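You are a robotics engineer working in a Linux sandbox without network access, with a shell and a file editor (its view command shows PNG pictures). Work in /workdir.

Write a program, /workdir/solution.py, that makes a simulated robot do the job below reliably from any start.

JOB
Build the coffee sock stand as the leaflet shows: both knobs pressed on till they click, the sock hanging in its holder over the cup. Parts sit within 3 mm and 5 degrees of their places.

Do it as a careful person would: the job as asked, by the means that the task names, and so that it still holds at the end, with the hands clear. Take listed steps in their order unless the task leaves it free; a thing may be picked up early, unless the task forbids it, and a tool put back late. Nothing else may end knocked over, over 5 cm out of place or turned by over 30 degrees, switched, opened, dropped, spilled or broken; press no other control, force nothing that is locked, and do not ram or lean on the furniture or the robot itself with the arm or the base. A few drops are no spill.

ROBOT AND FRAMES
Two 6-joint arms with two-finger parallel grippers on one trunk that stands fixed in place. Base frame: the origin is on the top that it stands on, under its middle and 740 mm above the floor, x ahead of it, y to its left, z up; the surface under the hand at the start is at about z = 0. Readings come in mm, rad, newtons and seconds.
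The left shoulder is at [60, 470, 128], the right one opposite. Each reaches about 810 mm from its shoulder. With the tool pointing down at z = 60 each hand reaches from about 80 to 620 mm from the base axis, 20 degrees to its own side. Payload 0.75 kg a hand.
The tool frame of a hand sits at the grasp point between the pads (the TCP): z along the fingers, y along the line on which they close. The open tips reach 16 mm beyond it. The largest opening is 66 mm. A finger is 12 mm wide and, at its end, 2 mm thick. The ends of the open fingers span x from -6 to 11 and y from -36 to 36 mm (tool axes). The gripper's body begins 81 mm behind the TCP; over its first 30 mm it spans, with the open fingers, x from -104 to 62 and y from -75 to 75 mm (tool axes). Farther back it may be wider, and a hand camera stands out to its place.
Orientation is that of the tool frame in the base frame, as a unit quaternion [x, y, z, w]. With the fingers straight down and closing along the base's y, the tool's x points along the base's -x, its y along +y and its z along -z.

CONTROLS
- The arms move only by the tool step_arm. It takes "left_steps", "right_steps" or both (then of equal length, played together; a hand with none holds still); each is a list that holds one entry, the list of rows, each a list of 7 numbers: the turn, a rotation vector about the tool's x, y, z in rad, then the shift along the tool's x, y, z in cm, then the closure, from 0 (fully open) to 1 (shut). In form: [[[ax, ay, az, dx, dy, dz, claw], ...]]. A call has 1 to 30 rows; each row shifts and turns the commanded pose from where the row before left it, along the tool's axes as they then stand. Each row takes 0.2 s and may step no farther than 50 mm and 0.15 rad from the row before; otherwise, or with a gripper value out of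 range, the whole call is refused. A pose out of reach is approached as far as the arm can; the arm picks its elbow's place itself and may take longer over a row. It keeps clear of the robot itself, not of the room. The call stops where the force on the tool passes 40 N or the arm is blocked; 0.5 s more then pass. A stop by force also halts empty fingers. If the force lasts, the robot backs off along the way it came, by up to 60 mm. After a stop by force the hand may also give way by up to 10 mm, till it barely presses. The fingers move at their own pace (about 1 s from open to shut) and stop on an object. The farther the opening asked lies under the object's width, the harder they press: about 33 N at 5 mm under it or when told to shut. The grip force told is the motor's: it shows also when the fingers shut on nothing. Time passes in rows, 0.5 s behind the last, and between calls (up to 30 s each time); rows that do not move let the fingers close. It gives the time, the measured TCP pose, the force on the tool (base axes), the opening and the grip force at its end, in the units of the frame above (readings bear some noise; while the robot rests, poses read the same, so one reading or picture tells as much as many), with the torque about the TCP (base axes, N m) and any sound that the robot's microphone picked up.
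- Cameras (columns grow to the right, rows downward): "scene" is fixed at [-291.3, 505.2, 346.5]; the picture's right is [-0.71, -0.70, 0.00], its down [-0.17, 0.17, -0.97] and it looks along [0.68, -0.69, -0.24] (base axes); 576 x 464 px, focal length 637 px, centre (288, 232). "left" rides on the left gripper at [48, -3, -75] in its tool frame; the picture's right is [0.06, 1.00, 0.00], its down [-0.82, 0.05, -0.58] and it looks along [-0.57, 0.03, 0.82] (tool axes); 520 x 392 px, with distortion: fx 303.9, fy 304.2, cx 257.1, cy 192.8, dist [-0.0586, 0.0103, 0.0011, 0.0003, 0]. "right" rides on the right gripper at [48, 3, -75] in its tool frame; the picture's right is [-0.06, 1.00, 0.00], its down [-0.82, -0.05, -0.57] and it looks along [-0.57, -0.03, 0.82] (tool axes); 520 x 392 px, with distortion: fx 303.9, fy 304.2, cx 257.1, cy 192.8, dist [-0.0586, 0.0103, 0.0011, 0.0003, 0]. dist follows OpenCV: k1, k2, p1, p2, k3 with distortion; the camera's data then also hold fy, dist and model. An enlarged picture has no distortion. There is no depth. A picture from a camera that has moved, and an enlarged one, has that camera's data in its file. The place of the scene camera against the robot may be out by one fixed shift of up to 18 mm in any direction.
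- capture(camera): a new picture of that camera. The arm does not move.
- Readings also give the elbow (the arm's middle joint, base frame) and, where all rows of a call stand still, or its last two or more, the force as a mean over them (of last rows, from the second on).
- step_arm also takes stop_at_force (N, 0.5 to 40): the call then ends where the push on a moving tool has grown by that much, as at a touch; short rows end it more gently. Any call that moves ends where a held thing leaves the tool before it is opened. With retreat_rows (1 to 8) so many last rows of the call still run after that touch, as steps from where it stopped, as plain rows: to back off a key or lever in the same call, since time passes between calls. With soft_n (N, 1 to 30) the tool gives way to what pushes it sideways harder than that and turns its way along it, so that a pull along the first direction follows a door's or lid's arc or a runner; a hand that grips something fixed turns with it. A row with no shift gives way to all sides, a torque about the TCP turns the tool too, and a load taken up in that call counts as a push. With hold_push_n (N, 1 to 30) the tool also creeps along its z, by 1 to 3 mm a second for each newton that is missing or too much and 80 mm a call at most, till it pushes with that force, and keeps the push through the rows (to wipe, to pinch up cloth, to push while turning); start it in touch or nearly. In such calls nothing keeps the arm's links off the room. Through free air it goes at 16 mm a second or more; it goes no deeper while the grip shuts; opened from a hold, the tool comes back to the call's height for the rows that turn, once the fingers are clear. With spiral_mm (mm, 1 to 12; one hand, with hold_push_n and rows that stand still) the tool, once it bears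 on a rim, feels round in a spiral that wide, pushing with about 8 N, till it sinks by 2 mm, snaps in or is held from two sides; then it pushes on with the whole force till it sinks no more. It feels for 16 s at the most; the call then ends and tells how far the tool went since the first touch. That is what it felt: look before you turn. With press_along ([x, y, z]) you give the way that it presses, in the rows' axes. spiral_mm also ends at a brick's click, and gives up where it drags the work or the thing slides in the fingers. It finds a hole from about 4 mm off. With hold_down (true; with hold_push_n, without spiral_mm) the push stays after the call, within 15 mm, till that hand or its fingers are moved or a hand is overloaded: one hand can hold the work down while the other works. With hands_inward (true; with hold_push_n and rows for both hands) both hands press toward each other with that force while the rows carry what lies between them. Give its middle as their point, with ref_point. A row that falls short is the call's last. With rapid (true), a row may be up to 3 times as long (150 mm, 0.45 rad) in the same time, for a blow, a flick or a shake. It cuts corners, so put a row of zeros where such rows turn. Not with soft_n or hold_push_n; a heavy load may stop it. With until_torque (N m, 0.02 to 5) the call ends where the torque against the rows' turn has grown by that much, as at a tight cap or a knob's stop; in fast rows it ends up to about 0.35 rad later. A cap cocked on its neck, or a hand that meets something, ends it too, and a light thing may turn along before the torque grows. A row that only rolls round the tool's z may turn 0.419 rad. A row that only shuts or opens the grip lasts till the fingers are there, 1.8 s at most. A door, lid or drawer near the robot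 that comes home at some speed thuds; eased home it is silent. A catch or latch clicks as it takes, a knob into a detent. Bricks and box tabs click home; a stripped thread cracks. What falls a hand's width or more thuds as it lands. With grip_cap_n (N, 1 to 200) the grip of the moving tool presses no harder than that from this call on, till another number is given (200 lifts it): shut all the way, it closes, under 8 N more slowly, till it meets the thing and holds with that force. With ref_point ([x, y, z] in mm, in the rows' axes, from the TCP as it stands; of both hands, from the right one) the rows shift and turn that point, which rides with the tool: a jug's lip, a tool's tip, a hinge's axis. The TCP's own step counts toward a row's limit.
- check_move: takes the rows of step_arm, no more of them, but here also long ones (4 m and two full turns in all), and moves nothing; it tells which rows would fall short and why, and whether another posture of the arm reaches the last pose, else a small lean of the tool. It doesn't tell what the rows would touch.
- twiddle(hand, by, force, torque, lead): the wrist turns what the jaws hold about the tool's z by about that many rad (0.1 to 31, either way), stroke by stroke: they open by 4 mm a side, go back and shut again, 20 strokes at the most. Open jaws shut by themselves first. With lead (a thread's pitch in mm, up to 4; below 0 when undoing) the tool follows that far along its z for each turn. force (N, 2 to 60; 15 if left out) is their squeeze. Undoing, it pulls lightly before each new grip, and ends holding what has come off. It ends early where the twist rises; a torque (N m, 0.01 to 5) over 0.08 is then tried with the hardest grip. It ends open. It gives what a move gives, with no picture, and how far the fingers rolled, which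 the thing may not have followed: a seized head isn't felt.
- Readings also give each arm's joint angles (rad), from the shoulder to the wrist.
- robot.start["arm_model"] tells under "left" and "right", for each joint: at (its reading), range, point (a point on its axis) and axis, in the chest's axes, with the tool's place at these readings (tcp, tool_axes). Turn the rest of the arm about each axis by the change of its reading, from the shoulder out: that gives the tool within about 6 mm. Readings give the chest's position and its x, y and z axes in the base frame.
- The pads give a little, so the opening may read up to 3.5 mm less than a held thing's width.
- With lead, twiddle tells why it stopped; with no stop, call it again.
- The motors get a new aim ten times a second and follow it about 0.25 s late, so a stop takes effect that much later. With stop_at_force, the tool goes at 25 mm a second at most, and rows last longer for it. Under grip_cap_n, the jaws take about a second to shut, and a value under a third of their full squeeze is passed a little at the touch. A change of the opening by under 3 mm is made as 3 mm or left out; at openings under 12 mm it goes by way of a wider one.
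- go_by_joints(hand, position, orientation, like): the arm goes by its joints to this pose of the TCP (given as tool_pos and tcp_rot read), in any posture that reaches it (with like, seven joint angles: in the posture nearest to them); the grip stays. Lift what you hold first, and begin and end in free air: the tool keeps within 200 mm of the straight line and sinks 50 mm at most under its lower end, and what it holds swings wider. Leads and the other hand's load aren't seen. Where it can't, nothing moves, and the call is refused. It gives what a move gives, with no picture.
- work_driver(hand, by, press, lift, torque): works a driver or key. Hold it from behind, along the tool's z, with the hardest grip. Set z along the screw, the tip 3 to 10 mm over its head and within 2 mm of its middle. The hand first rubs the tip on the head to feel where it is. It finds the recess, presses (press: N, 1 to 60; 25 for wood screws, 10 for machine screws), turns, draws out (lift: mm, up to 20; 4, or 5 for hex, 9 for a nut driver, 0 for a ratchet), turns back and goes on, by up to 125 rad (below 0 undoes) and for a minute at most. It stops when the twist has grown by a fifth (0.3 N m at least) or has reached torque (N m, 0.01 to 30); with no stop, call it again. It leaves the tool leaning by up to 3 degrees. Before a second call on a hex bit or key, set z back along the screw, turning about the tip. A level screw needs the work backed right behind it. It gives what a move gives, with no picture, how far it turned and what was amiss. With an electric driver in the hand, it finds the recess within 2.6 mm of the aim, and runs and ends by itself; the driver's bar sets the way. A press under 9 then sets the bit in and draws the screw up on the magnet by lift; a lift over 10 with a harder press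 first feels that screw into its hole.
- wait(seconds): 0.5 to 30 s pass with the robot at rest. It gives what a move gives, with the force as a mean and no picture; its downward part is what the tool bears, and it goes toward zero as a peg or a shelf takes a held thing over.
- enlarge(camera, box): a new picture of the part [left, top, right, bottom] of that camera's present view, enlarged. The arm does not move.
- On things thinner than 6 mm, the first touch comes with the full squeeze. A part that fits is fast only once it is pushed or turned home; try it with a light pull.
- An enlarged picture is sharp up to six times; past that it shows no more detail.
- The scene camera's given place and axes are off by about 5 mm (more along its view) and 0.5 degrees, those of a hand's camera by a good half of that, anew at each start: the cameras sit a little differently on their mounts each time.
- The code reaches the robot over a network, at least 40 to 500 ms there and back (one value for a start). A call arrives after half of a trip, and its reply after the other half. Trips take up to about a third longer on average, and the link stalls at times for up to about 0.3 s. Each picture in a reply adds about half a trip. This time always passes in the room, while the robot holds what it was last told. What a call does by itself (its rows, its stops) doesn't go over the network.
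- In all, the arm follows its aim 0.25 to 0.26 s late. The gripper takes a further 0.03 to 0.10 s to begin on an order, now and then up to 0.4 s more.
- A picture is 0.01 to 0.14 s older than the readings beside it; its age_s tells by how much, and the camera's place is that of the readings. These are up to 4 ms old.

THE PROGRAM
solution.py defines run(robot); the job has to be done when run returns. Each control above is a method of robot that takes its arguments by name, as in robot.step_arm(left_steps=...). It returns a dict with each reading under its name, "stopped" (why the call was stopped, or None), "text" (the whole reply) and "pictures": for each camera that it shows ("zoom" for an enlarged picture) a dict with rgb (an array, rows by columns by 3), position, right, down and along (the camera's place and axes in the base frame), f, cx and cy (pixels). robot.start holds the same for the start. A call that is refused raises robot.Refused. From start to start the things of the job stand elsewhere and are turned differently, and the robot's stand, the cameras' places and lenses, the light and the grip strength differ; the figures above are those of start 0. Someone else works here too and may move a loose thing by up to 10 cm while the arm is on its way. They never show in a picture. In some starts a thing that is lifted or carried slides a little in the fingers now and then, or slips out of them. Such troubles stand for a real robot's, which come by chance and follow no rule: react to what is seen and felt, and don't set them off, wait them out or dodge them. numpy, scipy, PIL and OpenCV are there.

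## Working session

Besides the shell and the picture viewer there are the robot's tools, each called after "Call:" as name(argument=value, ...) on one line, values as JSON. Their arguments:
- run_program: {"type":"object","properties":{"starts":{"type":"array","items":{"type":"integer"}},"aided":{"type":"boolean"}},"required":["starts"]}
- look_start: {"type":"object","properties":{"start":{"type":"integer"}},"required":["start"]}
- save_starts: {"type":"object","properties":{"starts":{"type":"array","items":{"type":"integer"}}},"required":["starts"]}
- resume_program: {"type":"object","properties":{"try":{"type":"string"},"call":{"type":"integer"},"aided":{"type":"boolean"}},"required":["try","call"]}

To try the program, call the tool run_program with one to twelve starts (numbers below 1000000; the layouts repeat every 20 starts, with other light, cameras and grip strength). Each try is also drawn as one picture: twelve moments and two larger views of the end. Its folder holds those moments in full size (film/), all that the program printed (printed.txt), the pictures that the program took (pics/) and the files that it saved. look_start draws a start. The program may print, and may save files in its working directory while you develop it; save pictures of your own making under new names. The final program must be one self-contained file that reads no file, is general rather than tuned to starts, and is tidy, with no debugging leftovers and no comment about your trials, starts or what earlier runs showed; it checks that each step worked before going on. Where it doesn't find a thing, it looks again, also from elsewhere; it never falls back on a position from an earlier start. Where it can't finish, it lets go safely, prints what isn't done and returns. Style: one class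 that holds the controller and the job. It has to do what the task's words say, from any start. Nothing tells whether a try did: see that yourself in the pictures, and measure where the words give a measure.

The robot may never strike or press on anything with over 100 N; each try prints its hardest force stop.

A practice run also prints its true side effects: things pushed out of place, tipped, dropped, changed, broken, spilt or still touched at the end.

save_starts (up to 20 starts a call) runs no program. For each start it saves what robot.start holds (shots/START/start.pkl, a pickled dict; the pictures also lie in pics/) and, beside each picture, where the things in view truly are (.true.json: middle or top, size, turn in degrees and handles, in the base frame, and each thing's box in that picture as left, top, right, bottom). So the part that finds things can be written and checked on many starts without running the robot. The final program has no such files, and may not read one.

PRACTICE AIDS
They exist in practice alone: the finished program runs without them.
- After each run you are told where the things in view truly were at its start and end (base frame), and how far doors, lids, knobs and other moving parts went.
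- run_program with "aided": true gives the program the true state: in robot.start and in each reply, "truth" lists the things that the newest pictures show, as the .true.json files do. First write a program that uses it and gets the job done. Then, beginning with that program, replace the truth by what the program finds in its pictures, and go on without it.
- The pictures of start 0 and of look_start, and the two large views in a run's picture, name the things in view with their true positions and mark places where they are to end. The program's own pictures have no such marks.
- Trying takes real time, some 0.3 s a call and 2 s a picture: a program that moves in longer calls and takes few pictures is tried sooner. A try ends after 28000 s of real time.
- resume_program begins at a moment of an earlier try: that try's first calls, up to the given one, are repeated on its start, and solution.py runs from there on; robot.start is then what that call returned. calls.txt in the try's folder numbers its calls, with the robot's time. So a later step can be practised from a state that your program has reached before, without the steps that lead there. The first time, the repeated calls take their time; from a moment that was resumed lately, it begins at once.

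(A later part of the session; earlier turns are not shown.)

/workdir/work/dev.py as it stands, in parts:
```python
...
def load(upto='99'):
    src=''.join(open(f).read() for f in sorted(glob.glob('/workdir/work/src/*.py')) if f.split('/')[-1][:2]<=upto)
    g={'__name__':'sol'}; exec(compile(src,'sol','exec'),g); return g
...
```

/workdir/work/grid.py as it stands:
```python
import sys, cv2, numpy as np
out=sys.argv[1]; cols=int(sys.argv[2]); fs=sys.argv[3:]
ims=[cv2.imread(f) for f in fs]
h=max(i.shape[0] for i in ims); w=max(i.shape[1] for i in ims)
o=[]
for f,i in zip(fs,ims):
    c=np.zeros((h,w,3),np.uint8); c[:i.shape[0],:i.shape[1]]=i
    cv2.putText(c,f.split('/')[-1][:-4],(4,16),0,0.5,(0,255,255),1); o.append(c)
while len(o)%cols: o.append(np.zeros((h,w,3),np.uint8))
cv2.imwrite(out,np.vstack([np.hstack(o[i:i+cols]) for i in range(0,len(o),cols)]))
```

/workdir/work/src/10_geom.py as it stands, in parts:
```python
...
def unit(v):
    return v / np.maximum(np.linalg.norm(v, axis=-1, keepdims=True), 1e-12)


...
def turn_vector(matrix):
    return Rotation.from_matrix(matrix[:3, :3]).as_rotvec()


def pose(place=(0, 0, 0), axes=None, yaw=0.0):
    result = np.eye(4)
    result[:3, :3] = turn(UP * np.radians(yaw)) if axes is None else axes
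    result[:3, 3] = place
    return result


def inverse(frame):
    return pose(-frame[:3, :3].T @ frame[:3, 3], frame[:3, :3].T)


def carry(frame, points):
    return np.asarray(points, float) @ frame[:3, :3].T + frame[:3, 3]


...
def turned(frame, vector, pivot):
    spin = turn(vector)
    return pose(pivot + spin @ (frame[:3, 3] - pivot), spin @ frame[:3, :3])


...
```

```bash
cd /workdir; cat work/src/30_vision.py; cat work/dev.py; cat work/mini.py; cat work/t4.py
```

```text
# ---------------------------------------------------------------------------
# Pictures
# ---------------------------------------------------------------------------

# Each paint's redness, blueness, range of brightness, and the spreads of the first two.
TINTS = np.zeros((15, 6))
TINTS[:] = (0.0, 0.0, 0.0, 6.0, 1.0, 1.0)
TINTS[ORANGE] = (0.68, -0.88, 3.7, 4.9, 0.10, 0.26)
TINTS[BLUE] = (-0.30, 0.40, 3.6, 5.0, 0.17, 0.16)
TINTS[YELLOW] = (0.31, -1.22, 3.9, 5.3, 0.10, 0.22)
TINTS[BROWN] = (0.68, -0.74, 3.5, 4.6, 0.10, 0.20)
TINTS[SIDE] = (0.82, -0.62, 3.5, 4.7, 0.16, 0.20)
TINTS[DARK] = (0.45, -0.30, 2.4, 3.3, 0.35, 0.28)
TINTS[RED] = (0.94, -0.52, 3.7, 4.9, 0.13, 0.17)
TINTS[CLOTH] = (0.15, -0.21, 4.5, 5.5, 0.07, 0.08)
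TINTS[ENAMEL] = (-0.15, 0.36, 3.7, 5.0, 0.13, 0.15)
TINTS[LINING] = (0.16, -0.15, 2.4, 5.3, 0.10, 0.10)
TINTS[STEEL] = (0.11, -0.12, 3.3, 4.9, 0.10, 0.10)
TINTS[BOARD] = (0.05, -0.17, 4.1, 5.2, 0.07, 0.07)
TINTS[BLACK] = (0.14, -0.11, 2.8, 4.15, 0.08, 0.07)
TINTS[TAN] = (0.45, -0.58, 3.8, 4.8, 0.10, 0.14)


def make_view(picture):
    left, _, right = np.linalg.svd(np.column_stack([picture[k] for k in ("right", "down", "along")]))
    rgb = cv2.GaussianBlur(np.asarray(picture["rgb"], np.float32), (0, 0), 0.6)
    return Bag(frame=pose(picture["position"], left @ right), eye=np.array(picture["position"], float),
               focal=np.array([picture["f"], picture.get("fy", picture["f"])], float),
               centre=np.array([picture["cx"], picture["cy"]], float) - 0.5,
               lens=np.array(picture.get("dist", np.zeros(5)), float), rgb=rgb,
               size=np.array(rgb.shape[1::-1]), maps={})


def project(view, points):
    """Pixel of each point; what is behind the camera or far to its side lands outside."""
    local = (np.asarray(points, float) - view.eye) @ view.frame[:3, :3]
    depth = np.maximum(local[..., 2], 1e-3)
    x, y = np.clip(local[..., 0] / depth, -2, 2), np.clip(local[..., 1] / depth, -2, 2)
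    k1, k2, p1, p2, k3 = view.lens
    rr = x * x + y * y
    swell = 1 + rr * (k1 + rr * (k2 + rr * k3))
    bent = np.stack([x * swell + 2 * p1 * x * y + p2 * (rr + 2 * x * x),
                     y * swell + 2 * p2 * x * y + p1 * (rr + 2 * y * y)], -1)
    return bent * view.focal + view.centre


def rays_at(view, pixels):
    flat = (np.reshape(pixels, (-1, 1, 2)) - view.centre) / view.focal
    flat = cv2.undistortPoints(flat, np.eye(3), view.lens)[:, 0]
    return unit(np.column_stack([flat, np.ones(len(flat))]) @ view.frame[:3, :3].T)


def inside(view, pixels, margin=0):
    return np.all((pixels >= margin) & (pixels <= view.size - 1 - margin), -1)


def sample(image, pixels):
    pixels = np.asarray(pixels, np.float32)
    return cv2.remap(image, pixels[..., 0], pixels[..., 1], cv2.INTER_LINEAR,
                     borderMode=cv2.BORDER_REPLICATE)


def tint(rgb):
    """Redness against green, blueness against green, and brightness, all logarithmic."""
    log = np.log(rgb + 12.0)
    return np.stack([log[..., 0] - log[..., 1], log[..., 2] - log[..., 1], log.mean(-1)], -1)


def unlikeness(tints, paint):
    """How many spreads each tint lies from a paint; brightness counts only outside its range."""
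    red, blue, dim, bright, red_spread, blue_spread = np.moveaxis(TINTS[paint], -1, 0)
    light = (tints[..., 2] - np.clip(tints[..., 2], dim, bright)) / 0.15
    return np.sqrt(((tints[..., 0] - red) / red_spread) ** 2
                   + ((tints[..., 1] - blue) / blue_spread) ** 2 + light ** 2)


def likeness(tints, paint):
    return 1 / (1 + (unlikeness(tints, paint) / 2) ** 4)


def visible_edges(view, shape, frame, others, spacing, margin=4):
    """The edge points of a shape that this view shows, with the paints on their two sides."""
    distance = np.linalg.norm(frame[:3, 3] - view.eye)
    points, tangents = shape_edges(shape, frame, view.eye, max(spacing * distance / view.focal[0], 0.7))
    pixels = project(view, points)
    keep = inside(view, pixels, margin)
    points, tangents, pixels = points[keep], tangents[keep], pixels[keep]
    reach = np.linalg.norm(points - view.eye, axis=1)
    across = unit(np.cross(tangents, points - view.eye))
    step = across * np.clip(1.2 * reach / view.focal[0], 0.45, 0.9)[:, None]
    sides = np.vstack([points - step, points + step])
    depth, paint = cast([(shape, frame), *others], view.eye, unit(sides - view.eye))
    depth, paint = depth.reshape(2, -1) - reach, paint.reshape(2, -1)
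    along = unit(project(view, points + 0.1 * tangents) - pixels)
    normal = along[:, ::-1] * [1, -1]
    normal *= np.sign(np.sum(normal * (project(view, points + step) - pixels), 1))[:, None]
    keep = (depth.max(0) > -3) & (np.abs(depth.min(0) + 5) < 10) & (paint[0] != paint[1])
    return Bag(points=points[keep], pixels=pixels[keep], normal=normal[keep], paint=paint[:, keep],
               index=np.flatnonzero(keep))


def match_edges(view, edges, reach):
    """For each edge point: how far along its normal the picture shows that edge, how well,
    and whether the black robot hides the place."""
    offsets = np.arange(-reach - 3, reach + 4, dtype=float)
    line = edges.pixels[:, None] + offsets[None, :, None] * edges.normal[:, None]
    sideways = edges.normal[:, None, ::-1] * [1, -1]
    colour = sum(sample(view.rgb, line + s * sideways) for s in (-1.2, 0, 1.2)) / 3
    tints = tint(colour)
    sides = (tints[:, :-6] + tints[:, 1:-5]) / 2, (tints[:, 5:-1] + tints[:, 6:]) / 2
    fitting, leaning, black = 1.0, 0.0, [likeness(side, BLACK) for side in sides]
    for paint, own, other, dark in zip(edges.paint, sides, sides[::-1], black):
        known = (paint != NONE)[:, None]
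        off = unlikeness(own, paint[:, None])
        fitting = fitting * np.where(known, 1 / (1 + (off / 3) ** 4), 1 - 0.5 * dark)
        leaning = leaning + known * (unlikeness(other, paint[:, None]) - off)
    fitting = fitting * np.clip(0.3 + 0.7 * leaning, 0, 1)
    change = (tints[:, 2:] - tints[:, :-2]) * [1, 1, 0.5]
    slope = np.linalg.norm(change, axis=-1)
    mid, low, high = slope[:, 2:-2], slope[:, 1:-3], slope[:, 3:-1]
    score = fitting * mid / (mid + 0.15) * (mid >= low) * (mid >= high) * inside(view, line[:, 3:-3], 2)
    best = (score * np.exp(-0.5 * (offsets[3:-3] / reach) ** 2)).argmax(1)
    rows = np.arange(len(best))
    near = colour[rows[:, None], best[:, None] + np.arange(7)]
    level = near[:, 1:-1].mean(1) + 12
    way = (near[:, 5] - near[:, 1]) / level
    way = (way - 0.7 * way.mean(1, keepdims=True)) / level
    steep = np.einsum("nsc,nc->ns", near[:, 2:] - near[:, :-2], way)
    peak = 1 + steep[:, 1:4].argmax(1)
    low, mid, high = (steep[rows, peak + k] for k in (-1, 0, 1))
    fine = peak - 2 + np.clip(0.5 * (high - low) / np.maximum(2 * mid - low - high, 1e-9), -0.5, 0.5)
    hidden = np.minimum(black[0][:, reach], black[1][:, reach]) > 0.5
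    return offsets[3 + best] + fine, score[rows, best], hidden


def slide_shape(view, shape, frame, others, reach):
    """Slides a shape's outline over the picture, up to reach mm, to where its paints fit best."""
    per_mm = view.focal[0] / np.linalg.norm(frame[:3, 3] - view.eye)
    edges = visible_edges(view, shape, frame, others, 6.0, -reach * per_mm / 2)
    if len(edges.points) < 8:
        return 0.0, frame
    stride = max(1.5, reach * per_mm / 20)
    steps = stride * np.arange(-int(reach * per_mm / stride), int(reach * per_mm / stride) + 1)
    shifts = np.stack(np.meshgrid(steps, steps), -1).reshape(-1, 2)
    total = np.zeros(len(shifts))
    gap = max(2.0, stride) * edges.normal
    for paint in np.setdiff1d(edges.paint, [NONE]):
        if paint not in view.maps:
            view.maps[paint] = cv2.GaussianBlur(likeness(tint(view.rgb), paint).astype(np.float32), (0, 0), 1)
        for side, sign in ((0, -1), (1, 1)):
            mine = edges.paint[side] == paint
            if mine.any():
                own, other = (sample(view.maps[paint], (edges.pixels + s * gap)[mine, None] + shifts)
                              for s in (sign, -sign))
                total += np.maximum(own - other, -0.2).sum(0)
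    best = total.argmax()
    middle = edges.pixels.mean(0)
    rays = rays_at(view, [middle, middle + shifts[best]])
    return total[best] / np.sum(edges.paint != NONE), turned(frame, turn_between(*rays), view.eye)


def edge_slopes(view, points, normal, pivot):
    """How far each edge point moves along its normal for a turn about the pivot and a shift."""
    pixels = project(view, points)
    by_shift = np.column_stack([np.sum((project(view, points + 0.01 * axis) - pixels) * normal, 1)
                                for axis in np.eye(3)]) / 0.01
    return np.hstack([np.cross(points - pivot, by_shift), by_shift])


def fit_shape(views, shape, guess, others=(), slack=10.0, lean=6.0, spin=10.0):
    """Moves a shape from the guess till its edges lie on those in the views.

    slack (mm), lean and spin (degrees) say how far off the guess may be."""
    frame = guess
    doubt = np.array([*np.radians([lean, lean, spin]), slack, slack, slack])
    search, weight, normal_matrix = slack, np.zeros(1), np.diag(doubt ** -2.0)
    for _ in range(12):
        found, finest = [], True
        for view in views:
            per_mm = view.focal[0] / np.linalg.norm(frame[:3, 3] - view.eye)
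            reach = int(np.clip(search * per_mm, 3, 60))
            finest &= reach == 3
            edges = visible_edges(view, shape, frame, others, 4.0)
            if len(edges.points):
                offset, score, hidden = match_edges(view, edges, reach)
                edges.hidden = hidden
                found.append((view, edges, edges.pixels + offset[:, None] * edges.normal, score, reach))
        if not found:
            return Bag(pose=guess, support=0.0, count=0, doubt=doubt)
        start = frame
        for width in (1.0, 0.6, 0.35, 0.25, 0.25):
            rows, misses, weights = [], [], []
            for view, edges, seen, score, reach in found:
                points = carry(frame @ inverse(start), edges.points)
                miss = np.sum((seen - project(view, points)) * edges.normal, 1)
                rows.append(edge_slopes(view, points, edges.normal, frame[:3, 3]))
                misses.append(miss)
                weights.append(score / (1 + (miss / max(width * reach, 1.0)) ** 2) ** 2)
            slopes, miss, weight = np.vstack(rows), np.concatenate(misses), np.concatenate(weights)
            drift = np.concatenate([turn_vector(frame @ inverse(guess)), frame[:3, 3] - guess[:3, 3]])
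            normal_matrix = slopes.T @ (slopes * weight[:, None]) + np.diag(doubt ** -2.0)
            move = np.linalg.solve(normal_matrix, slopes.T @ (weight * miss) - drift / doubt ** 2)
            frame = shifted(turned(frame, move[:3], frame[:3, 3]), move[3:])
        moved = max(np.abs(carry(frame @ inverse(start), e.points) - e.points).max() for _, e, *_ in found)
        if finest and moved < 0.1:
            break
        search = min(search, max(0.55 * search, moved))
    score = np.concatenate([f[3] for f in found])
    good = (np.abs(miss) < 1.2) & (score > 0.12)
    return Bag(pose=frame, support=good.sum() / max(1, np.sum(good | ~np.concatenate([f[1].hidden for f in found]))), count=int(good.sum()),
               doubt=np.sqrt(np.diag(np.linalg.inv(normal_matrix))), found=found, miss=miss, good=good)


import glob, pickle, json, sys, time
import numpy as np, cv2
np.set_printoptions(precision=2,suppress=True,linewidth=200)
def load(upto='99'):
    src=''.join(open(f).read() for f in sorted(glob.glob('/workdir/work/src/*.py')) if f.split('/')[-1][:2]<=upto)
    g={'__name__':'sol'}; exec(compile(src,'sol','exec'),g); return g
G=load(); globals().update({k:v for k,v in G.items() if not k.startswith('__')})
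def overlay(view,fits,scale=1,text=None):
    im=np.ascontiguousarray(view.rgb[:,:,::-1].clip(0,255).astype('uint8'))
    if scale!=1: im=cv2.resize(im,None,fx=scale,fy=scale)
    for f in fits:
        if not hasattr(f,'found'): continue
        i=0
        for v,e,seen,score,reach in f.found:
            n=len(seen)
            if v is view:
                for p,g in zip(e.pixels,f.good[i:i+n]):
                    cv2.circle(im,tuple((((p+.5)*scale-.5)*16).astype(int)),12,(0,255,0) if g else (255,0,255),-1,cv2.LINE_AA,4)
            i+=n
    if text: cv2.putText(im,text,(4,16),0,0.5,(0,255,255),1)
    return im
def grid(out,ims,cols):
    h=max(i.shape[0] for i in ims); w=max(i.shape[1] for i in ims)
    o=[np.pad(i,((0,h-i.shape[0]),(0,w-i.shape[1]),(0,0))) for i in ims]
    while len(o)%cols: o.append(np.zeros((h,w,3),np.uint8))
    cv2.imwrite(out,np.vstack([np.hstack(o[i:i+cols]) for i in range(0,len(o),cols)]))
def truth_poses(things):
    out={}
    for t in things:
        if 'size' not in t: continue
        c=np.array(t['centre'],float); n=t['name']; y=t['yaw']
        if n=='sock stand base': out['base']=pose(c-[0,0,18],yaw=y)
        if n=='turned post': out.setdefault('posts',[]).append(pose(c-[0,0,91],yaw=y))
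        if n=='post knob': out.setdefault('knobs',[]).append(pose(c-[0,0,13.8],yaw=y))
        if n=='sock holder': out['holder']=pose(c-[0,0,6],yaw=y)
        if n=='little enamel cup': out['cup']=pose(c-[0,0,29]-18.5*direction(y),yaw=y)
        if n=='coffee sock': out['sock']=pose(c+[0,0,39]-33.5*direction(y),yaw=y)
        if n=='post board': out['pboard']=pose(c*[1,1,0],yaw=y)
        if n=='sock board': out['sboard']=pose(c*[1,1,0],yaw=y)
        if n=='sock stand leaflet': out['leaflet']=pose(c*[1,1,0],yaw=y)
    return out
def start_truth(s):
    th={}
    for cam in ['scene','left','right']:
        for t in json.load(open(f'/workdir/shots/{s%20}/pics/000_{cam}.true.json'))['things']:
            th[(t['name'],tuple(t.get('centre',[0])))]=t
    return truth_poses(th.values())
import numpy as np, cv2, time, pickle
from scipy.spatial.transform import Rotation as Rot
np.set_printoptions(precision=2,suppress=True,linewidth=200)
def tool_R(az,pitch,roll=0):
    az,pitch,roll=np.radians([az,pitch,roll])
    z=np.array([np.cos(az)*np.cos(pitch),np.sin(az)*np.cos(pitch),-np.sin(pitch)])
    y=np.array([-np.sin(az),np.cos(az),0])
    return np.column_stack([np.cross(y,z),y,z])@Rot.from_rotvec([0,0,roll]).as_matrix()
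class Mini:
    def __init__(s,robot):
        s.r=robot; s.last=robot.start; s.log=[]
        s.cmd={h:s.meas(h) for h in('left','right')}; s.claw={'left':0,'right':0}
    def meas(s,h):
        return Rot.from_quat(s.last[h+'_tcp_rot']).as_matrix(),np.array(s.last[h+'_tool_pos'],float)
    def rows(s,h,R,p,step=30,astep=0.12,n=None):
        R0,p0=s.cmd[h]; p=np.array(p,float)
        w=Rot.from_matrix(R0.T@R).as_rotvec()
        n=n or int(max(1,np.ceil(np.linalg.norm(p-p0)/step),np.ceil(np.linalg.norm(w)/astep)))
        rows=[];Rc=R0
        for i in range(n):
            rows.append([*map(float,w/n),*map(float,Rc.T@(p-p0)/n/10),s.claw[h]])
            Rc=Rc@Rot.from_rotvec(w/n).as_matrix()
        return rows
    def move(s,h,R,p,step=30,n=None,hold=0,quiet=False,**kw):
        R=s.cmd[h][0] if R is None else R
        rows=s.rows(h,R,p,step,n=n)+[[0]*6+[s.claw[h]]]*hold
        for i in range(0,len(rows),30):
            s.last=s.r.step_arm(**{h+'_steps':[rows[i:i+30]]},**kw)
            if s.last['stopped']: print('STOP',s.last['stopped'],s.last['text']); break
        s.cmd[h]=(R,np.array(p,float))
        if not quiet: s.show(h)
    def show(s,h):
        Rm,pm=s.meas(h);R,p=s.cmd[h]
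        print(h,'t',s.last['time_s'],'cmd',p,'err',pm-p,'rot',np.degrees(Rot.from_matrix(Rm@R.T).as_rotvec()),'F',s.last[h+'_contact_force'],'q',s.last[h+'_joint angles'],'w',s.last[h+'_gripper_width'])
    def pic(s,cam,name=None,box=None):
        r=s.r.capture(camera=cam) if box is None else s.r.enlarge(camera=cam,box=[float(b) for b in box])
        p=r['pictures'][cam if box is None else 'zoom']
        s.log.append(dict(name=name,cam=cam,pic=p,state={k:v for k,v in s.last.items() if k not in('pictures','text')},truth=r.get('truth'),box=box))
        if name: cv2.imwrite(name+'.png',p['rgb'][:,:,::-1])
        return p
    def save(s): pickle.dump(s.log,open('log.pkl','wb'))
from dev import *
from scipy.optimize import least_squares
O=pickle.load(open('kin.pkl','rb'))
def chain(model,q):
    T=np.eye(4); P=[];A=[]
    for i in (0,1,3,4,5,6):
        p=carry(T,np.array(model['point'][i])+[0,0,128]); a=T[:3,:3]@unit(np.array(model['axis'][i]))
        P.append(p);A.append(a); T=turned(T,a*(q[i]-model['at'][i]),p)
    return T@pose(np.array(model['tcp'])+[0,0,128],np.array(model['tool_axes']).T),np.array(P),np.array(A)
for s in (4,7,16):
  M=pickle.load(open(f'../shots/{s}/start.pkl','rb'))['arm_model']
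  for h in('left','right'):
    rows=[];fk=[]
    for s_,cam,st,C,g,p,sup,db in O:
        if s_!=s or cam!=h or sup<0.6: continue
        T,P,A=chain(M[h],st[h+'_joint angles']); Tm=pose(st[h+'_tool_pos'],Rotation.from_quat(st[h+'_tcp_rot']).as_matrix())
        fk.append([*(T[:3,3]-Tm[:3,3]),*np.degrees(turn_vector(T@inverse(Tm)))])
        E=g@inverse(p)   # read -> true
        w=turn_vector(E); d=carry(E,Tm[:3,3])-Tm[:3,3]
        rows.append((Tm,P,A,w,d,st[h+'_joint angles'],g[:3,3],C))
        if s==4 and len(rows)<12: print(h,np.array(st[h+'_joint angles'])[[0,1,3,4,5,6]],'w',np.degrees(w),'wtool',np.degrees(Tm[:3,:3].T@w),'d',d,'dtool',Tm[:3,:3].T@d)
    print(s,h,len(rows),'fk err sd',np.std(fk,0))
```

View /workdir/start0/pics/000_scene.png

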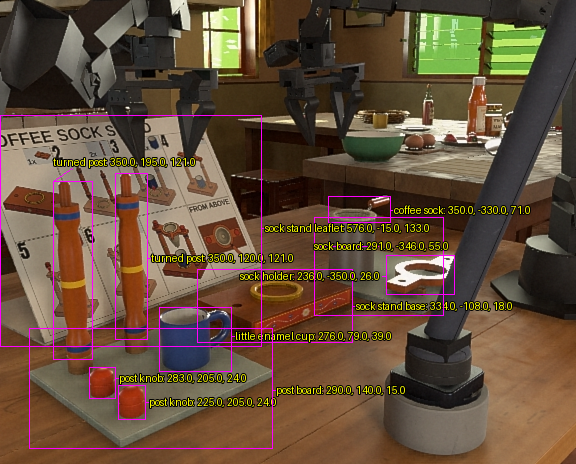

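```bash
cd /workdir; ls runs/005_start0 runs/005_start0/* | head -60; cat shots/0/pics/000_scene.true.json | head -c 3500; echo; python3 -c "
import pickle
s=pickle.load(open('shots/0/start.pkl','rb'))
print(s.keys()); print(s['arm_model'])
"; cat work/list.py; cat work/t3.py
```

```text
runs/005_start0/calls.txt
runs/005_start0/film.png
runs/005_start0/l1.png
runs/005_start0/log.pkl
runs/005_start0/printed.txt
runs/005_start0/r1.png
runs/005_start0/r2.png
runs/005_start0/r3.png
runs/005_start0/s2.png
runs/005_start0/s3.png
runs/005_start0/solution.py

runs/005_start0:
calls.txt
film
film.png
l1.png
log.pkl
pics
printed.txt
r1.png
r2.png
r3.png
s2.png
s3.png
solution.py

runs/005_start0/film:
00_0s.png
01_6s.png
02_11s.png
03_17s.png
04_22s.png
05_27s.png
06_33s.png
07_38s.png
08_43s.png
09_44s.png
10_46s.png
11_46s.png

runs/005_start0/pics:
000_left.json
000_left.png
000_right.json
000_right.png
000_scene.json
000_scene.png
047_left.json
047_left.png
050_left.json
050_left.png
052_right.json
052_right.png
055_right.json
055_right.png
056_scene.json
056_scene.png
058_right.json
058_right.png
{"time_s": 0.0, "things": [{"name": "sock stand base", "centre": [334.0, -108.0, 18.0], "size": [200.0, 120.0, 36.0], "yaw": -91.0, "tilt": 0, "foot_top_z": [0.0, 36.0], "box": [197, 269, 352, 342]}, {"name": "turned post", "centre": [350.0, 195.0, 121.0], "size": [27.0, 27.0, 218.0], "yaw": -90.0, "tilt": 0, "foot_top_z": [12.0, 230.0], "box": [53, 181, 92, 359]}, {"name": "turned post", "centre": [350.0, 120.0, 121.0], "size": [27.0, 27.0, 218.0], "yaw": -90.0, "tilt": 0, "foot_top_z": [12.0, 230.0], "box": [115, 173, 147, 339]}, {"name": "sock holder", "centre": [236.0, -350.0, 26.0], "size": [188.0, 96.0, 12.0], "yaw": -86.0, "tilt": 0, "foot_top_z": [20.0, 32.0], "box": [386,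 255, 454, 294]}, {"name": "coffee sock", "centre": [350.0, -330.0, 71.0], "size": [143.0, 76.0, 116.0], "yaw": -86.0, "tilt": 0, "foot_top_z": [13.0, 129.0], "box": [328, 196, 390, 222]}, {"name": "little enamel cup", "centre": [276.0, 79.0, 39.0], "size": [95.0, 58.0, 58.0], "yaw": -95.0, "tilt": 0, "foot_top_z": [10.0, 68.0], "handles": [[272.0, 39.0, 43.0]], "box": [159, 307, 231, 371]}, {"name": "post knob", "centre": [225.0, 205.0, 24.0], "size": [26.0, 26.0, 27.0], "yaw": -90.0, "tilt": 0, "foot_top_z": [10.0, 37.0], "box": [118, 385, 145, 419]}, {"name": "post knob", "centre": [283.0, 205.0, 24.0], "size": [26.0, 26.0, 27.0], "yaw": -90.0, "tilt": 0, "foot_top_z": [10.0, 37.0], "box": [89, 367, 115, 398]}, {"name": "post board", "centre": [290.0, 140.0, 15.0], "size": [200.0, 200.0, 30.0], "yaw": -90.0, "tilt": 0, "foot_top_z": [0.0, 30.0], "box": [29, 328, 272, 448]}, {"name": "sock board", "centre": [291.0, -346.0, 55.0], "size": [220.0, 220.0, 110.0], "yaw": -86.0, "tilt": 0, "foot_top_z": [0.0, 110.0], "box": [314, 217, 443, 315]}, {"name": "sock stand leaflet", "centre": [576.0, -15.0, 133.0], "size": [420.0, 193.0, 265.0], "yaw": -85.0, "tilt": 0, "foot_top_z": [0.0, 265.0], "box": [0, 115, 261, 346]}]}
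dict_keys(['stopped', 'text', 'time_s', 'left_tool_pos', 'left_tcp_rot', 'left_contact_force', 'left_wrist_torque', 'left_gripper_width', 'left_gripper_force', 'left_joint angles', 'left_elbow', 'right_tool_pos', 'right_tcp_rot', 'right_contact_force', 'right_wrist_torque', 'right_gripper_width', 'right_gripper_force', 'right_joint angles', 'right_elbow', 'chest position', 'chest axes', 'pictures', 'arm_model'])
{'left': {'at': [0.94946, 0.60807, 0.00017, 0.58224, 0.0, 1.96681, 0.94719], 'range': [[-3.05433, 3.05433], [-1.81514, 1.22173], [0.0, 0.0], [0.03491, 3.10669], [-3.05433, 3.05433], [-1.8326, 2.19911], [-3.05433, 3.05433]], 'point': [[60.0, 470.0, -48.0], [60.0, 470.0, 0.0], [60.0, 470.0, 0.0], [188.2, 290.9, 212.3], [296.3, 139.9, 286.6], [350.3, 64.4, 323.7], [349.4, 65.7, 219.0]], 'axis': [[0.0, 0.0, -1.0], [0.8131, 0.5821, 0.0], [0.0, 0.0, 0.0], [0.8131, 0.5821, 0.0], [-0.5404, 0.755, -0.3715], [0.8132, 0.582, -0.0001], [0.009, -0.0125, 0.9999]], 'slides': [False, False, False, False, False, False, False], 'tcp': [348.6, 66.9, 124.0], 'tool_axes': [[-1.0, 0.0015, 0.0083], [0.0016, 0.9999, 0.0125], [-0.0082, 0.0125, -0.9999]]}, 'right': {'at': [0.69167, 0.06981, 0.0, 1.40098, 0.00227, 1.68634, 0.69028], 'range': [[-3.05433, 3.05433], [-1.81514, 1.22173], [0.0, 0.0], [0.03491, 3.10669], [-3.05433, 3.05433], [-1.8326, 2.19911], [-3.05433, 3.05433]], 'point': [[60.0, -470.0, -48.0], [60.0, -470.0, 0.0], [60.0, -470.0, 0.0], [121.9, -418.8, 295.2], [275.1, -291.8, 315.1], [351.8, -228.4, 325.1], [350.4, -229.2, 220.4]], 'axis': [[0.0, 0.0, 1.0], [-0.6378, 0.7702, 0.0], [0.0, 0.0, 0.0], [-0.6378, 0.7702, 0.0], [0.7663, 0.6346, 0.0999], [-0.638, 0.77, 0.0022], [-0.0133, -0.0082, -0.9999]], 'slides': [False, False, False, False, False, False, False], 'tcp': [349.2, -230.0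, 125.4], 'tool_axes': [[-0.9999, -0.0007, 0.0125], [-0.0009, 1.0, -0.0082], [-0.0125, -0.0082, -0.9999]]}}
import pickle, json, numpy as np, cv2
for s in range(11,20):
    d=pickle.load(open(f'shots/{s}/start.pkl','rb'))
    th={}
    for cam in ['scene','left','right']:
        for t in json.load(open(f'shots/{s}/pics/000_{cam}.true.json'))['things']:
            th[(t['name'],tuple(t.get('centre',[0])))]=t
    sc=d['scene'] if 'scene' in d else d['pictures']['scene']
    print(s,'L',d['left_tool_pos'],'R',d['right_tool_pos'],'cam',sc['position'],sc['f'])
    for k,t in sorted(th.items()):
        if 'size' not in t: print('    ',t); continue
        print('    ',t['name'],t['centre'],t['yaw'],t['tilt'],t['foot_top_z'])
print(d.keys())
from dev import *
out=[]
for s in (4,7,16):
    L=pickle.load(open(f'/workdir/runs/007_start{s}/log.pkl','rb')); T=start_truth(s)
    for e in L:
        v=make_view(e['pic']); g=T['base']
        sc,g2=slide_shape(v,BASE,g,[],35)
        f=fit_shape([v],BASE,g2,slack=5); f=fit_shape([v],BASE,f.pose,slack=5)
        out.append((s,e['cam'],e['state'],v.frame,g,f.pose,f.support,f.doubt))
pickle.dump(out,open('kin.pkl','wb'))
print(np.round([o[6] for o in out],2))
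print(np.median([o[7] for o in out],0)*[57,57,57,1,1,1])
```

```bash
cd /workdir/work; python3 grid.py g.png 3 ../runs/005_start0/{l1,r1,r2,r3,s2,s3}.png; ls ../runs/004_start0 ../runs/003_start10 ../runs/002_start1
```

```text
../runs/002_start1:
pics

../runs/003_start10:
base.png
calls.txt
film
film.png
leaf.png
leaf_a.png
leaf_b.png
leaf_c.png
leaf_d.png
pics
posts.png
printed.txt
sock.png
solution.py

../runs/004_start0:
base.png
calls.txt
cup.png
film
film.png
holder.png
knob.png
pics
post_bot.png
post_mid.png
post_top.png
printed.txt
sock.png
solution.py
```

View /workdir/work/g.png

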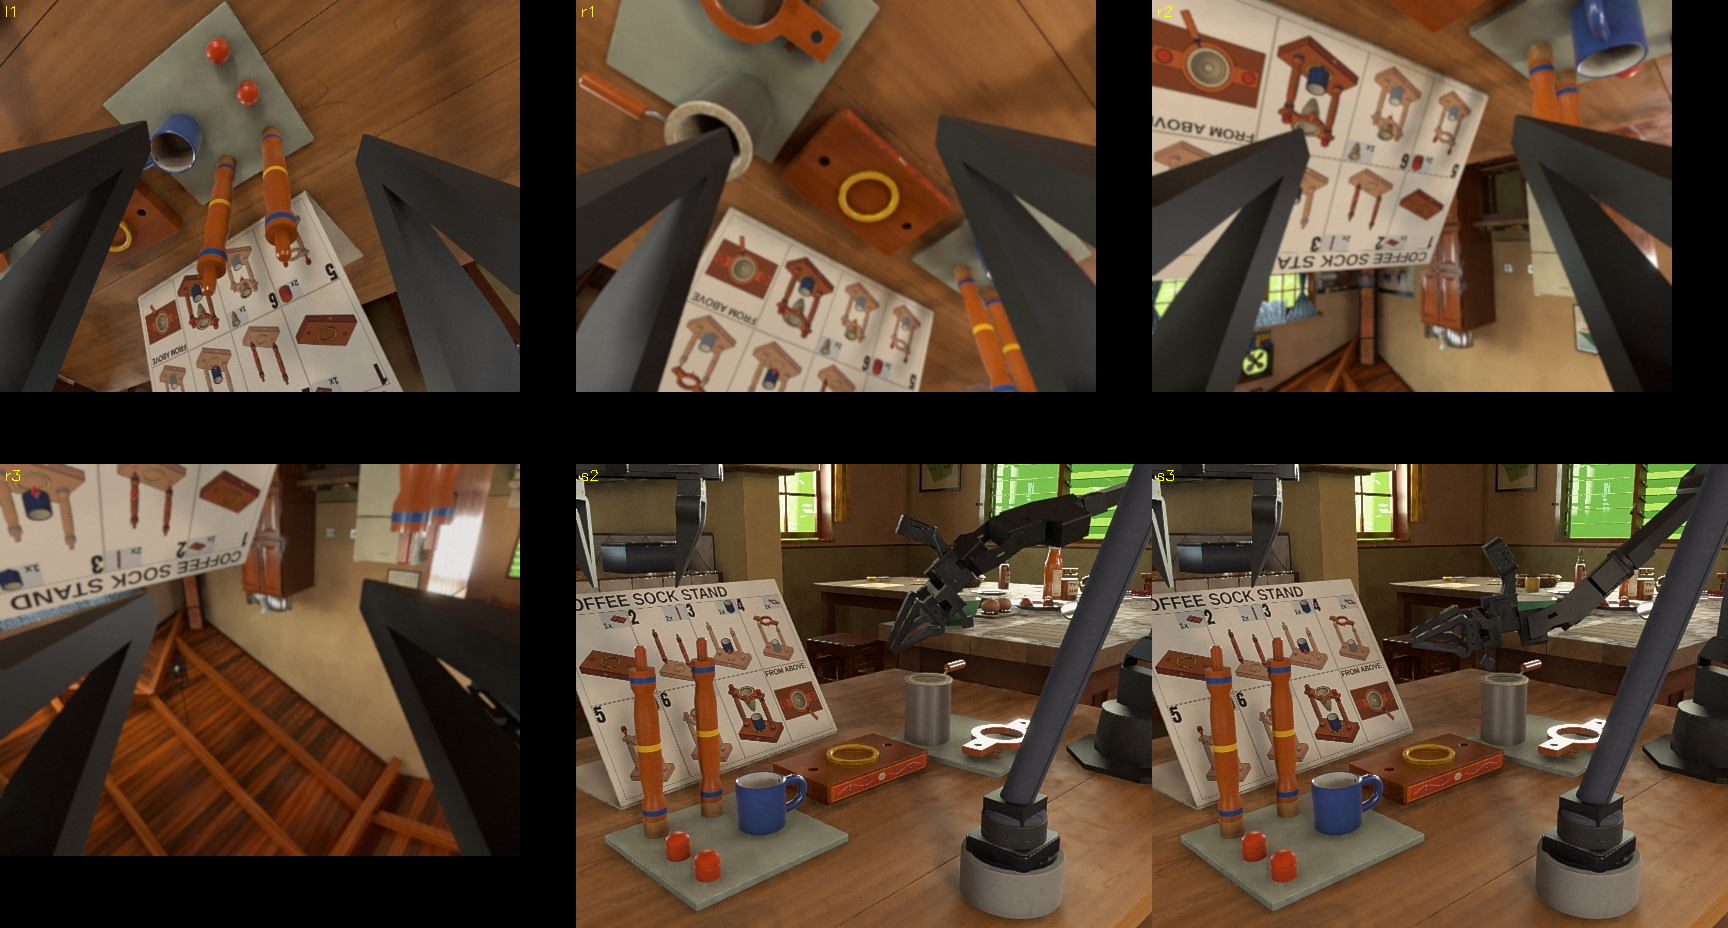

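```bash
cd /workdir/work; python3 grid.py g.png 3 ../runs/003_start10/{leaf,leaf_a,leaf_b,leaf_c,leaf_d,base}.png
```

```text
(no output)
```

View /workdir/work/g.png

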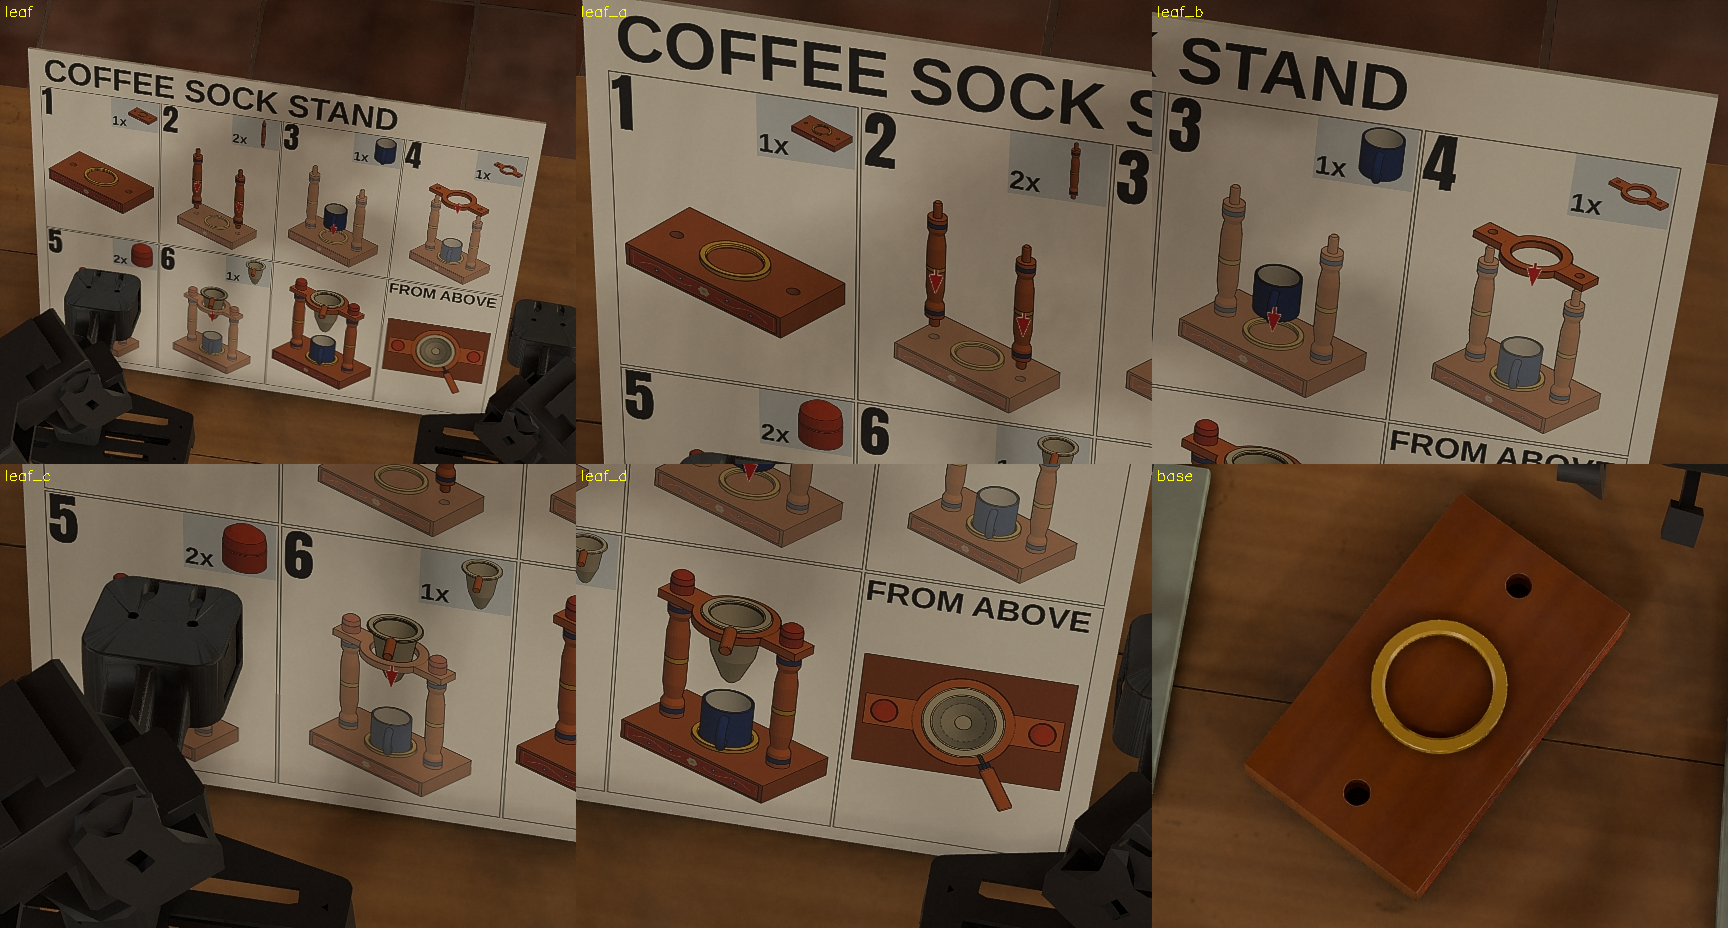

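```bash
cd /workdir/work; cat > t5.py <<'EOF'
from dev import *
O=pickle.load(open('kin.pkl','rb'))
def chain(model,q):
    T=np.eye(4); P=[];A=[]
    for i in (0,1,3,4,5,6):
        p=carry(T,np.array(model['point'][i])+[0,0,128]); a=T[:3,:3]@unit(np.array(model['axis'][i]))
        P.append(p);A.append(a); T=turned(T,a*(q[i]-model['at'][i]),p)
    return T@pose(np.array(model['tcp'])+[0,0,128],np.array(model['tool_axes']).T),np.array(P),np.array(A)
def sk(v): return np.array([[0,-v[2],v[1]],[v[2],0,-v[0]],[-v[1],v[0],0]])
for s in (4,7,16):
  M=pickle.load(open(f'../shots/{s}/start.pkl','rb'))['arm_model']
  for h in('left','right'):
    rows=[]
    for s_,cam,st,C,g,p,sup,db in O:
        if s_!=s or cam!=h or sup<0.6: continue
        T,P,A=chain(M[h],st[h+'_joint angles']); Tm=pose(st[h+'_tool_pos'],Rotation.from_quat(st[h+'_tcp_rot']).as_matrix())
        E=g@inverse(p); w=turn_vector(E); c=g[:3,3]; d=c-p[:3,3]
        rows.append((Tm,P,A,w,d,p[:3,3]))
    def fit(name,cols):
        X=[];Y=[]
        for Tm,P,A,w,d,c in rows:
            L=[]
            t=Tm[:3,3];R=Tm[:3,:3]
            for k in cols:
                if k=='joint': L+=[np.r_[a*60,np.cross(a,c-p)] for a,p in zip(A,P)]
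                if k=='jrot': L+=[np.r_[a*60,np.cross(a,c-t)] for a,p in zip(A,P)]
                if k=='wrot': L+=[np.r_[a*60,np.cross(a,c-t)] for a in np.eye(3)]
                if k=='trot': L+=[np.r_[a*60,np.cross(a,c-t)] for a in R.T]
                if k=='wsh': L+=[np.r_[0,0,0,a]*57.3 for a in np.eye(3)]
                if k=='tsh': L+=[np.r_[0,0,0,a]*57.3 for a in R.T]
                if k=='sag':
                    m=t-100*R[:,2]
                    L+=[np.r_[a*60,np.cross(a,c-p)]*(np.cross(m-p,-UP)@a)/400 for a,p in zip(A[1:5],P[1:5])]
            X.append(np.array(L).T/57.3);Y.append(np.r_[w*60,d])
        X=np.vstack(X);Y=np.concatenate(Y)
        x=np.linalg.solve(X.T@X+1e-3*np.eye(X.shape[1]),X.T@Y); r=(Y-X@x).reshape(-1,6)
        print(s,h,len(rows),name.ljust(22),'rms',np.sqrt((r**2).mean(0)),x.round(1))
    for cols in (['joint'],['joint','wsh','tsh'],['joint','sag','wsh','tsh'],['wrot','wsh'],['wrot','wsh','tsh','trot'],['wrot','joint','wsh','tsh']):
        fit('+'.join(cols),cols)
EOF
python3 t5.py
```

```text
4 left 22 joint                  rms [0.61 1.12 0.35 2.32 1.24 0.77] [ 0.4  0.2 -0.2 -2.   1.   3.7]
4 left 22 joint+wsh+tsh          rms [0.41 1.12 0.15 0.68 0.81 0.83] [ 0.1  0.2  0.5 -1.9  0.7  3.8  0.7 -0.1  4.1 -3.4 -3.  -0.3]
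4 left 22 joint+sag+wsh+tsh      rms [0.48 1.09 0.15 0.66 0.71 0.8 ] [ 0.2  1.1 -2.6 -1.9  1.3  3.8 -0.2  2.8 -5.8 -6.3  0.7  1.  -4.8 -3.4 -3.  -8.9]
4 left 22 wrot+wsh               rms [0.64 1.56 2.16 4.69 2.18 1.28] [ 2.  -1.5  1.6  3.1  1.7 -0.2]
4 left 22 wrot+wsh+tsh+trot      rms [0.69 1.08 0.47 1.8  1.13 0.9 ] [ 3.2 -1.5 -2.   5.3  1.4 -4.3  1.1 -3.1 -3.8  0.2 -1.3 -5.5]
4 left 22 wrot+joint+wsh+tsh     rms [0.4  1.08 0.16 0.6  0.85 0.8 ] [-0.6  0.1  0.7  0.4  0.5  0.2 -2.2  1.2  3.3  2.3 -0.1  3.5 -3.2 -3.1 -1.6]
4 right 22 joint                  rms [1.15 1.02 0.29 1.86 2.09 0.94] [ 0.  -1.3  1.4 -1.5  0.6 -3.1]
4 right 22 joint+wsh+tsh          rms [0.26 0.55 0.12 0.41 0.66 0.64] [ 0.6  0.7 -0.2 -1.5  1.4 -2.6  7.5 -0.8  2.6  3.8  3.2 -5.2]
4 right 22 joint+sag+wsh+tsh      rms [0.27 0.55 0.12 0.43 0.58 0.6 ] [ 0.6  1.6 -1.2 -1.5  1.7 -2.6 -0.6  0.5 -0.9 -1.5  6.5 -2.3  0.8  3.6  3.1 -6.4]
4 right 22 wrot+wsh               rms [0.38 0.9  0.71 2.07 2.28 1.6 ] [-2.6 -0.8  3.9  3.  -6.2  2.7]
4 right 22 wrot+wsh+tsh+trot      rms [0.5  0.69 0.59 2.27 1.48 0.79] [-3.3 -0.2  3.3  7.1 -3.3  1.8  5.7  3.5 -1.3  0.1 -1.2 -0.6]
4 right 22 wrot+joint+wsh+tsh     rms [0.25 0.59 0.12 0.33 0.58 0.64] [ 0.1  0.4 -0.3  0.8  0.7 -0.3 -1.7  1.5 -2.8  8.3 -1.1  2.   3.7  3.1 -5.1]
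7 left 22 joint                  rms [0.4  0.57 0.54 0.73 0.99 0.87] [-0.8 -0.6  0.7  0.7  0.7  2. ]
7 left 22 joint+wsh+tsh          rms [0.25 0.39 0.46 0.63 0.76 0.4 ] [-0.3  0.4  0.7  0.8  0.2  2.3  3.9  5.1  9.2 -1.8 -0.4  1.1]
7 left 22 joint+sag+wsh+tsh      rms [0.25 0.36 0.48 0.62 0.61 0.42] [-0.1 -0.2  2.   0.8 -0.   2.5  0.3 -1.2 -1.4  2.8  4.9  3.8  8.3 -1.8  0.4  0.6]
7 left 22 wrot+wsh               rms [0.35 0.67 0.73 1.48 1.49 0.7 ] [0.2 1.5 1.9 5.7 8.3 0.6]
7 left 22 wrot+wsh+tsh+trot      rms [0.44 0.42 0.48 0.97 1.27 0.4 ] [ 0.9  1.8  1.5  5.4  8.5  1.   0.4 -0.9  0.7  0.2 -0.8 -0.9]
7 left 22 wrot+joint+wsh+tsh     rms [0.24 0.3  0.39 0.55 0.68 0.41] [-1.  -0.1 -0.7 -0.4  1.   0.5  0.5  0.8  2.7  3.   2.  10.  -1.3  0.9 -2.9]
7 right 22 joint                  rms [0.51 0.77 0.27 0.92 1.34 0.77] [-0.6 -1.3  1.3  1.3 -0.1 -1.8]
7 right 22 joint+wsh+tsh          rms [0.39 0.34 0.17 0.23 0.27 0.46] [ 0.  -0.2  0.1  1.5  0.5 -1.3  6.6 -3.8 -0.7  2.   2.4 -3.9]
7 right 22 joint+sag+wsh+tsh      rms [0.38 0.33 0.17 0.24 0.25 0.43] [ 0.   0.1 -1.4  1.5  0.6 -1.3 -0.1  1.6 -1.2 -1.8  6.  -5.  -1.6  1.8  2.5 -4.6]
7 right 22 wrot+wsh               rms [0.77 0.87 0.92 1.27 1.99 1.61] [ 0.8  1.9  0.4  0.1 -3.9  3.5]
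7 right 22 wrot+wsh+tsh+trot      rms [0.42 0.38 0.36 0.96 1.29 1.  ] [ 0.6  2.6 -0.9  2.8 -2.6  2.6  4.5  2.8 -0.9  0.7 -1.  -2.1]
7 right 22 wrot+joint+wsh+tsh     rms [0.38 0.32 0.17 0.23 0.29 0.43] [ 0.2  0.1 -0.1  0.  -0.1  0.2  1.4  0.5 -1.3  6.8 -4.   0.2  2.1  2.2 -3.8]
16 left 22 joint                  rms [0.65 0.52 0.28 2.06 0.9  0.87] [-0.5 -0.6  0.3  1.7 -0.5  2.5]
16 left 22 joint+wsh+tsh          rms [0.54 0.65 0.28 0.42 0.43 0.33] [-0.6 -0.2 -0.2  1.5 -0.8  2.3 -5.3  1.1  0.   2.1  3.   0.4]
16 left 22 joint+sag+wsh+tsh      rms [0.48 0.6  0.28 0.41 0.4  0.36] [-0.6  1.3 -1.9  1.5 -0.8  2.3 -0.6  1.   0.4  1.8 -6.8  6.2  5.4  1.7  2.9  4.4]
16 left 22 wrot+wsh               rms [0.5  0.68 0.38 2.4  1.13 0.89] [-1.9  1.7  2.8 -2.6  1.2  2.4]
16 left 22 wrot+wsh+tsh+trot      rms [0.52 0.61 0.36 1.19 0.55 0.79] [-2.1  1.7  0.9 -2.5 -1.3  1.4  2.1  2.7 -1.6 -0.5  0.2 -1.6]
16 left 22 wrot+joint+wsh+tsh     rms [0.53 0.54 0.29 0.41 0.39 0.36] [-0.1  0.5 -0.1 -0.7 -0.3 -0.1  1.2 -0.9  2.2 -6.3  0.7  0.5  2.   3.5  0.8]
16 right 22 joint                  rms [0.67 1.01 0.29 1.87 1.88 1.99] [-1.3 -2.4  2.   5.3 -1.8  0.1]
16 right 22 joint+wsh+tsh          rms [0.54 0.82 0.2  0.38 0.53 0.86] [-1.2  0.1 -0.2  5.  -1.5  0.4 -5.3 -5.7  4.5  1.2  0.1 -0.9]
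16 right 22 joint+sag+wsh+tsh      rms [0.55 0.79 0.19 0.42 0.58 0.76] [-1.2  0.   2.   5.  -1.5  0.3 -0.2 -2.5 -0.   1.  -4.5 -4.   2.8  1.5 -0.1 -2.9]
16 right 22 wrot+wsh               rms [1.73 1.58 3.25 7.46 1.78 2.82] [ 5.4  4.9 -4.9 -6.6  0.5  7. ]
16 right 22 wrot+wsh+tsh+trot      rms [1.45 1.19 1.46 4.16 2.86 2.99] [ 6.3  4.8 -7.4 -8.6  1.   5.9 -0.8 -1.2 -2.1  0.6  1.3 -4.5]
16 right 22 wrot+joint+wsh+tsh     rms [0.55 0.71 0.18 0.45 0.52 0.8 ] [ 0.2  0.6 -0.4 -1.  -0.1 -0.2  4.7 -1.4  0.2 -4.2 -5.9  3.7  1.1 -0.1 -0.9]
```

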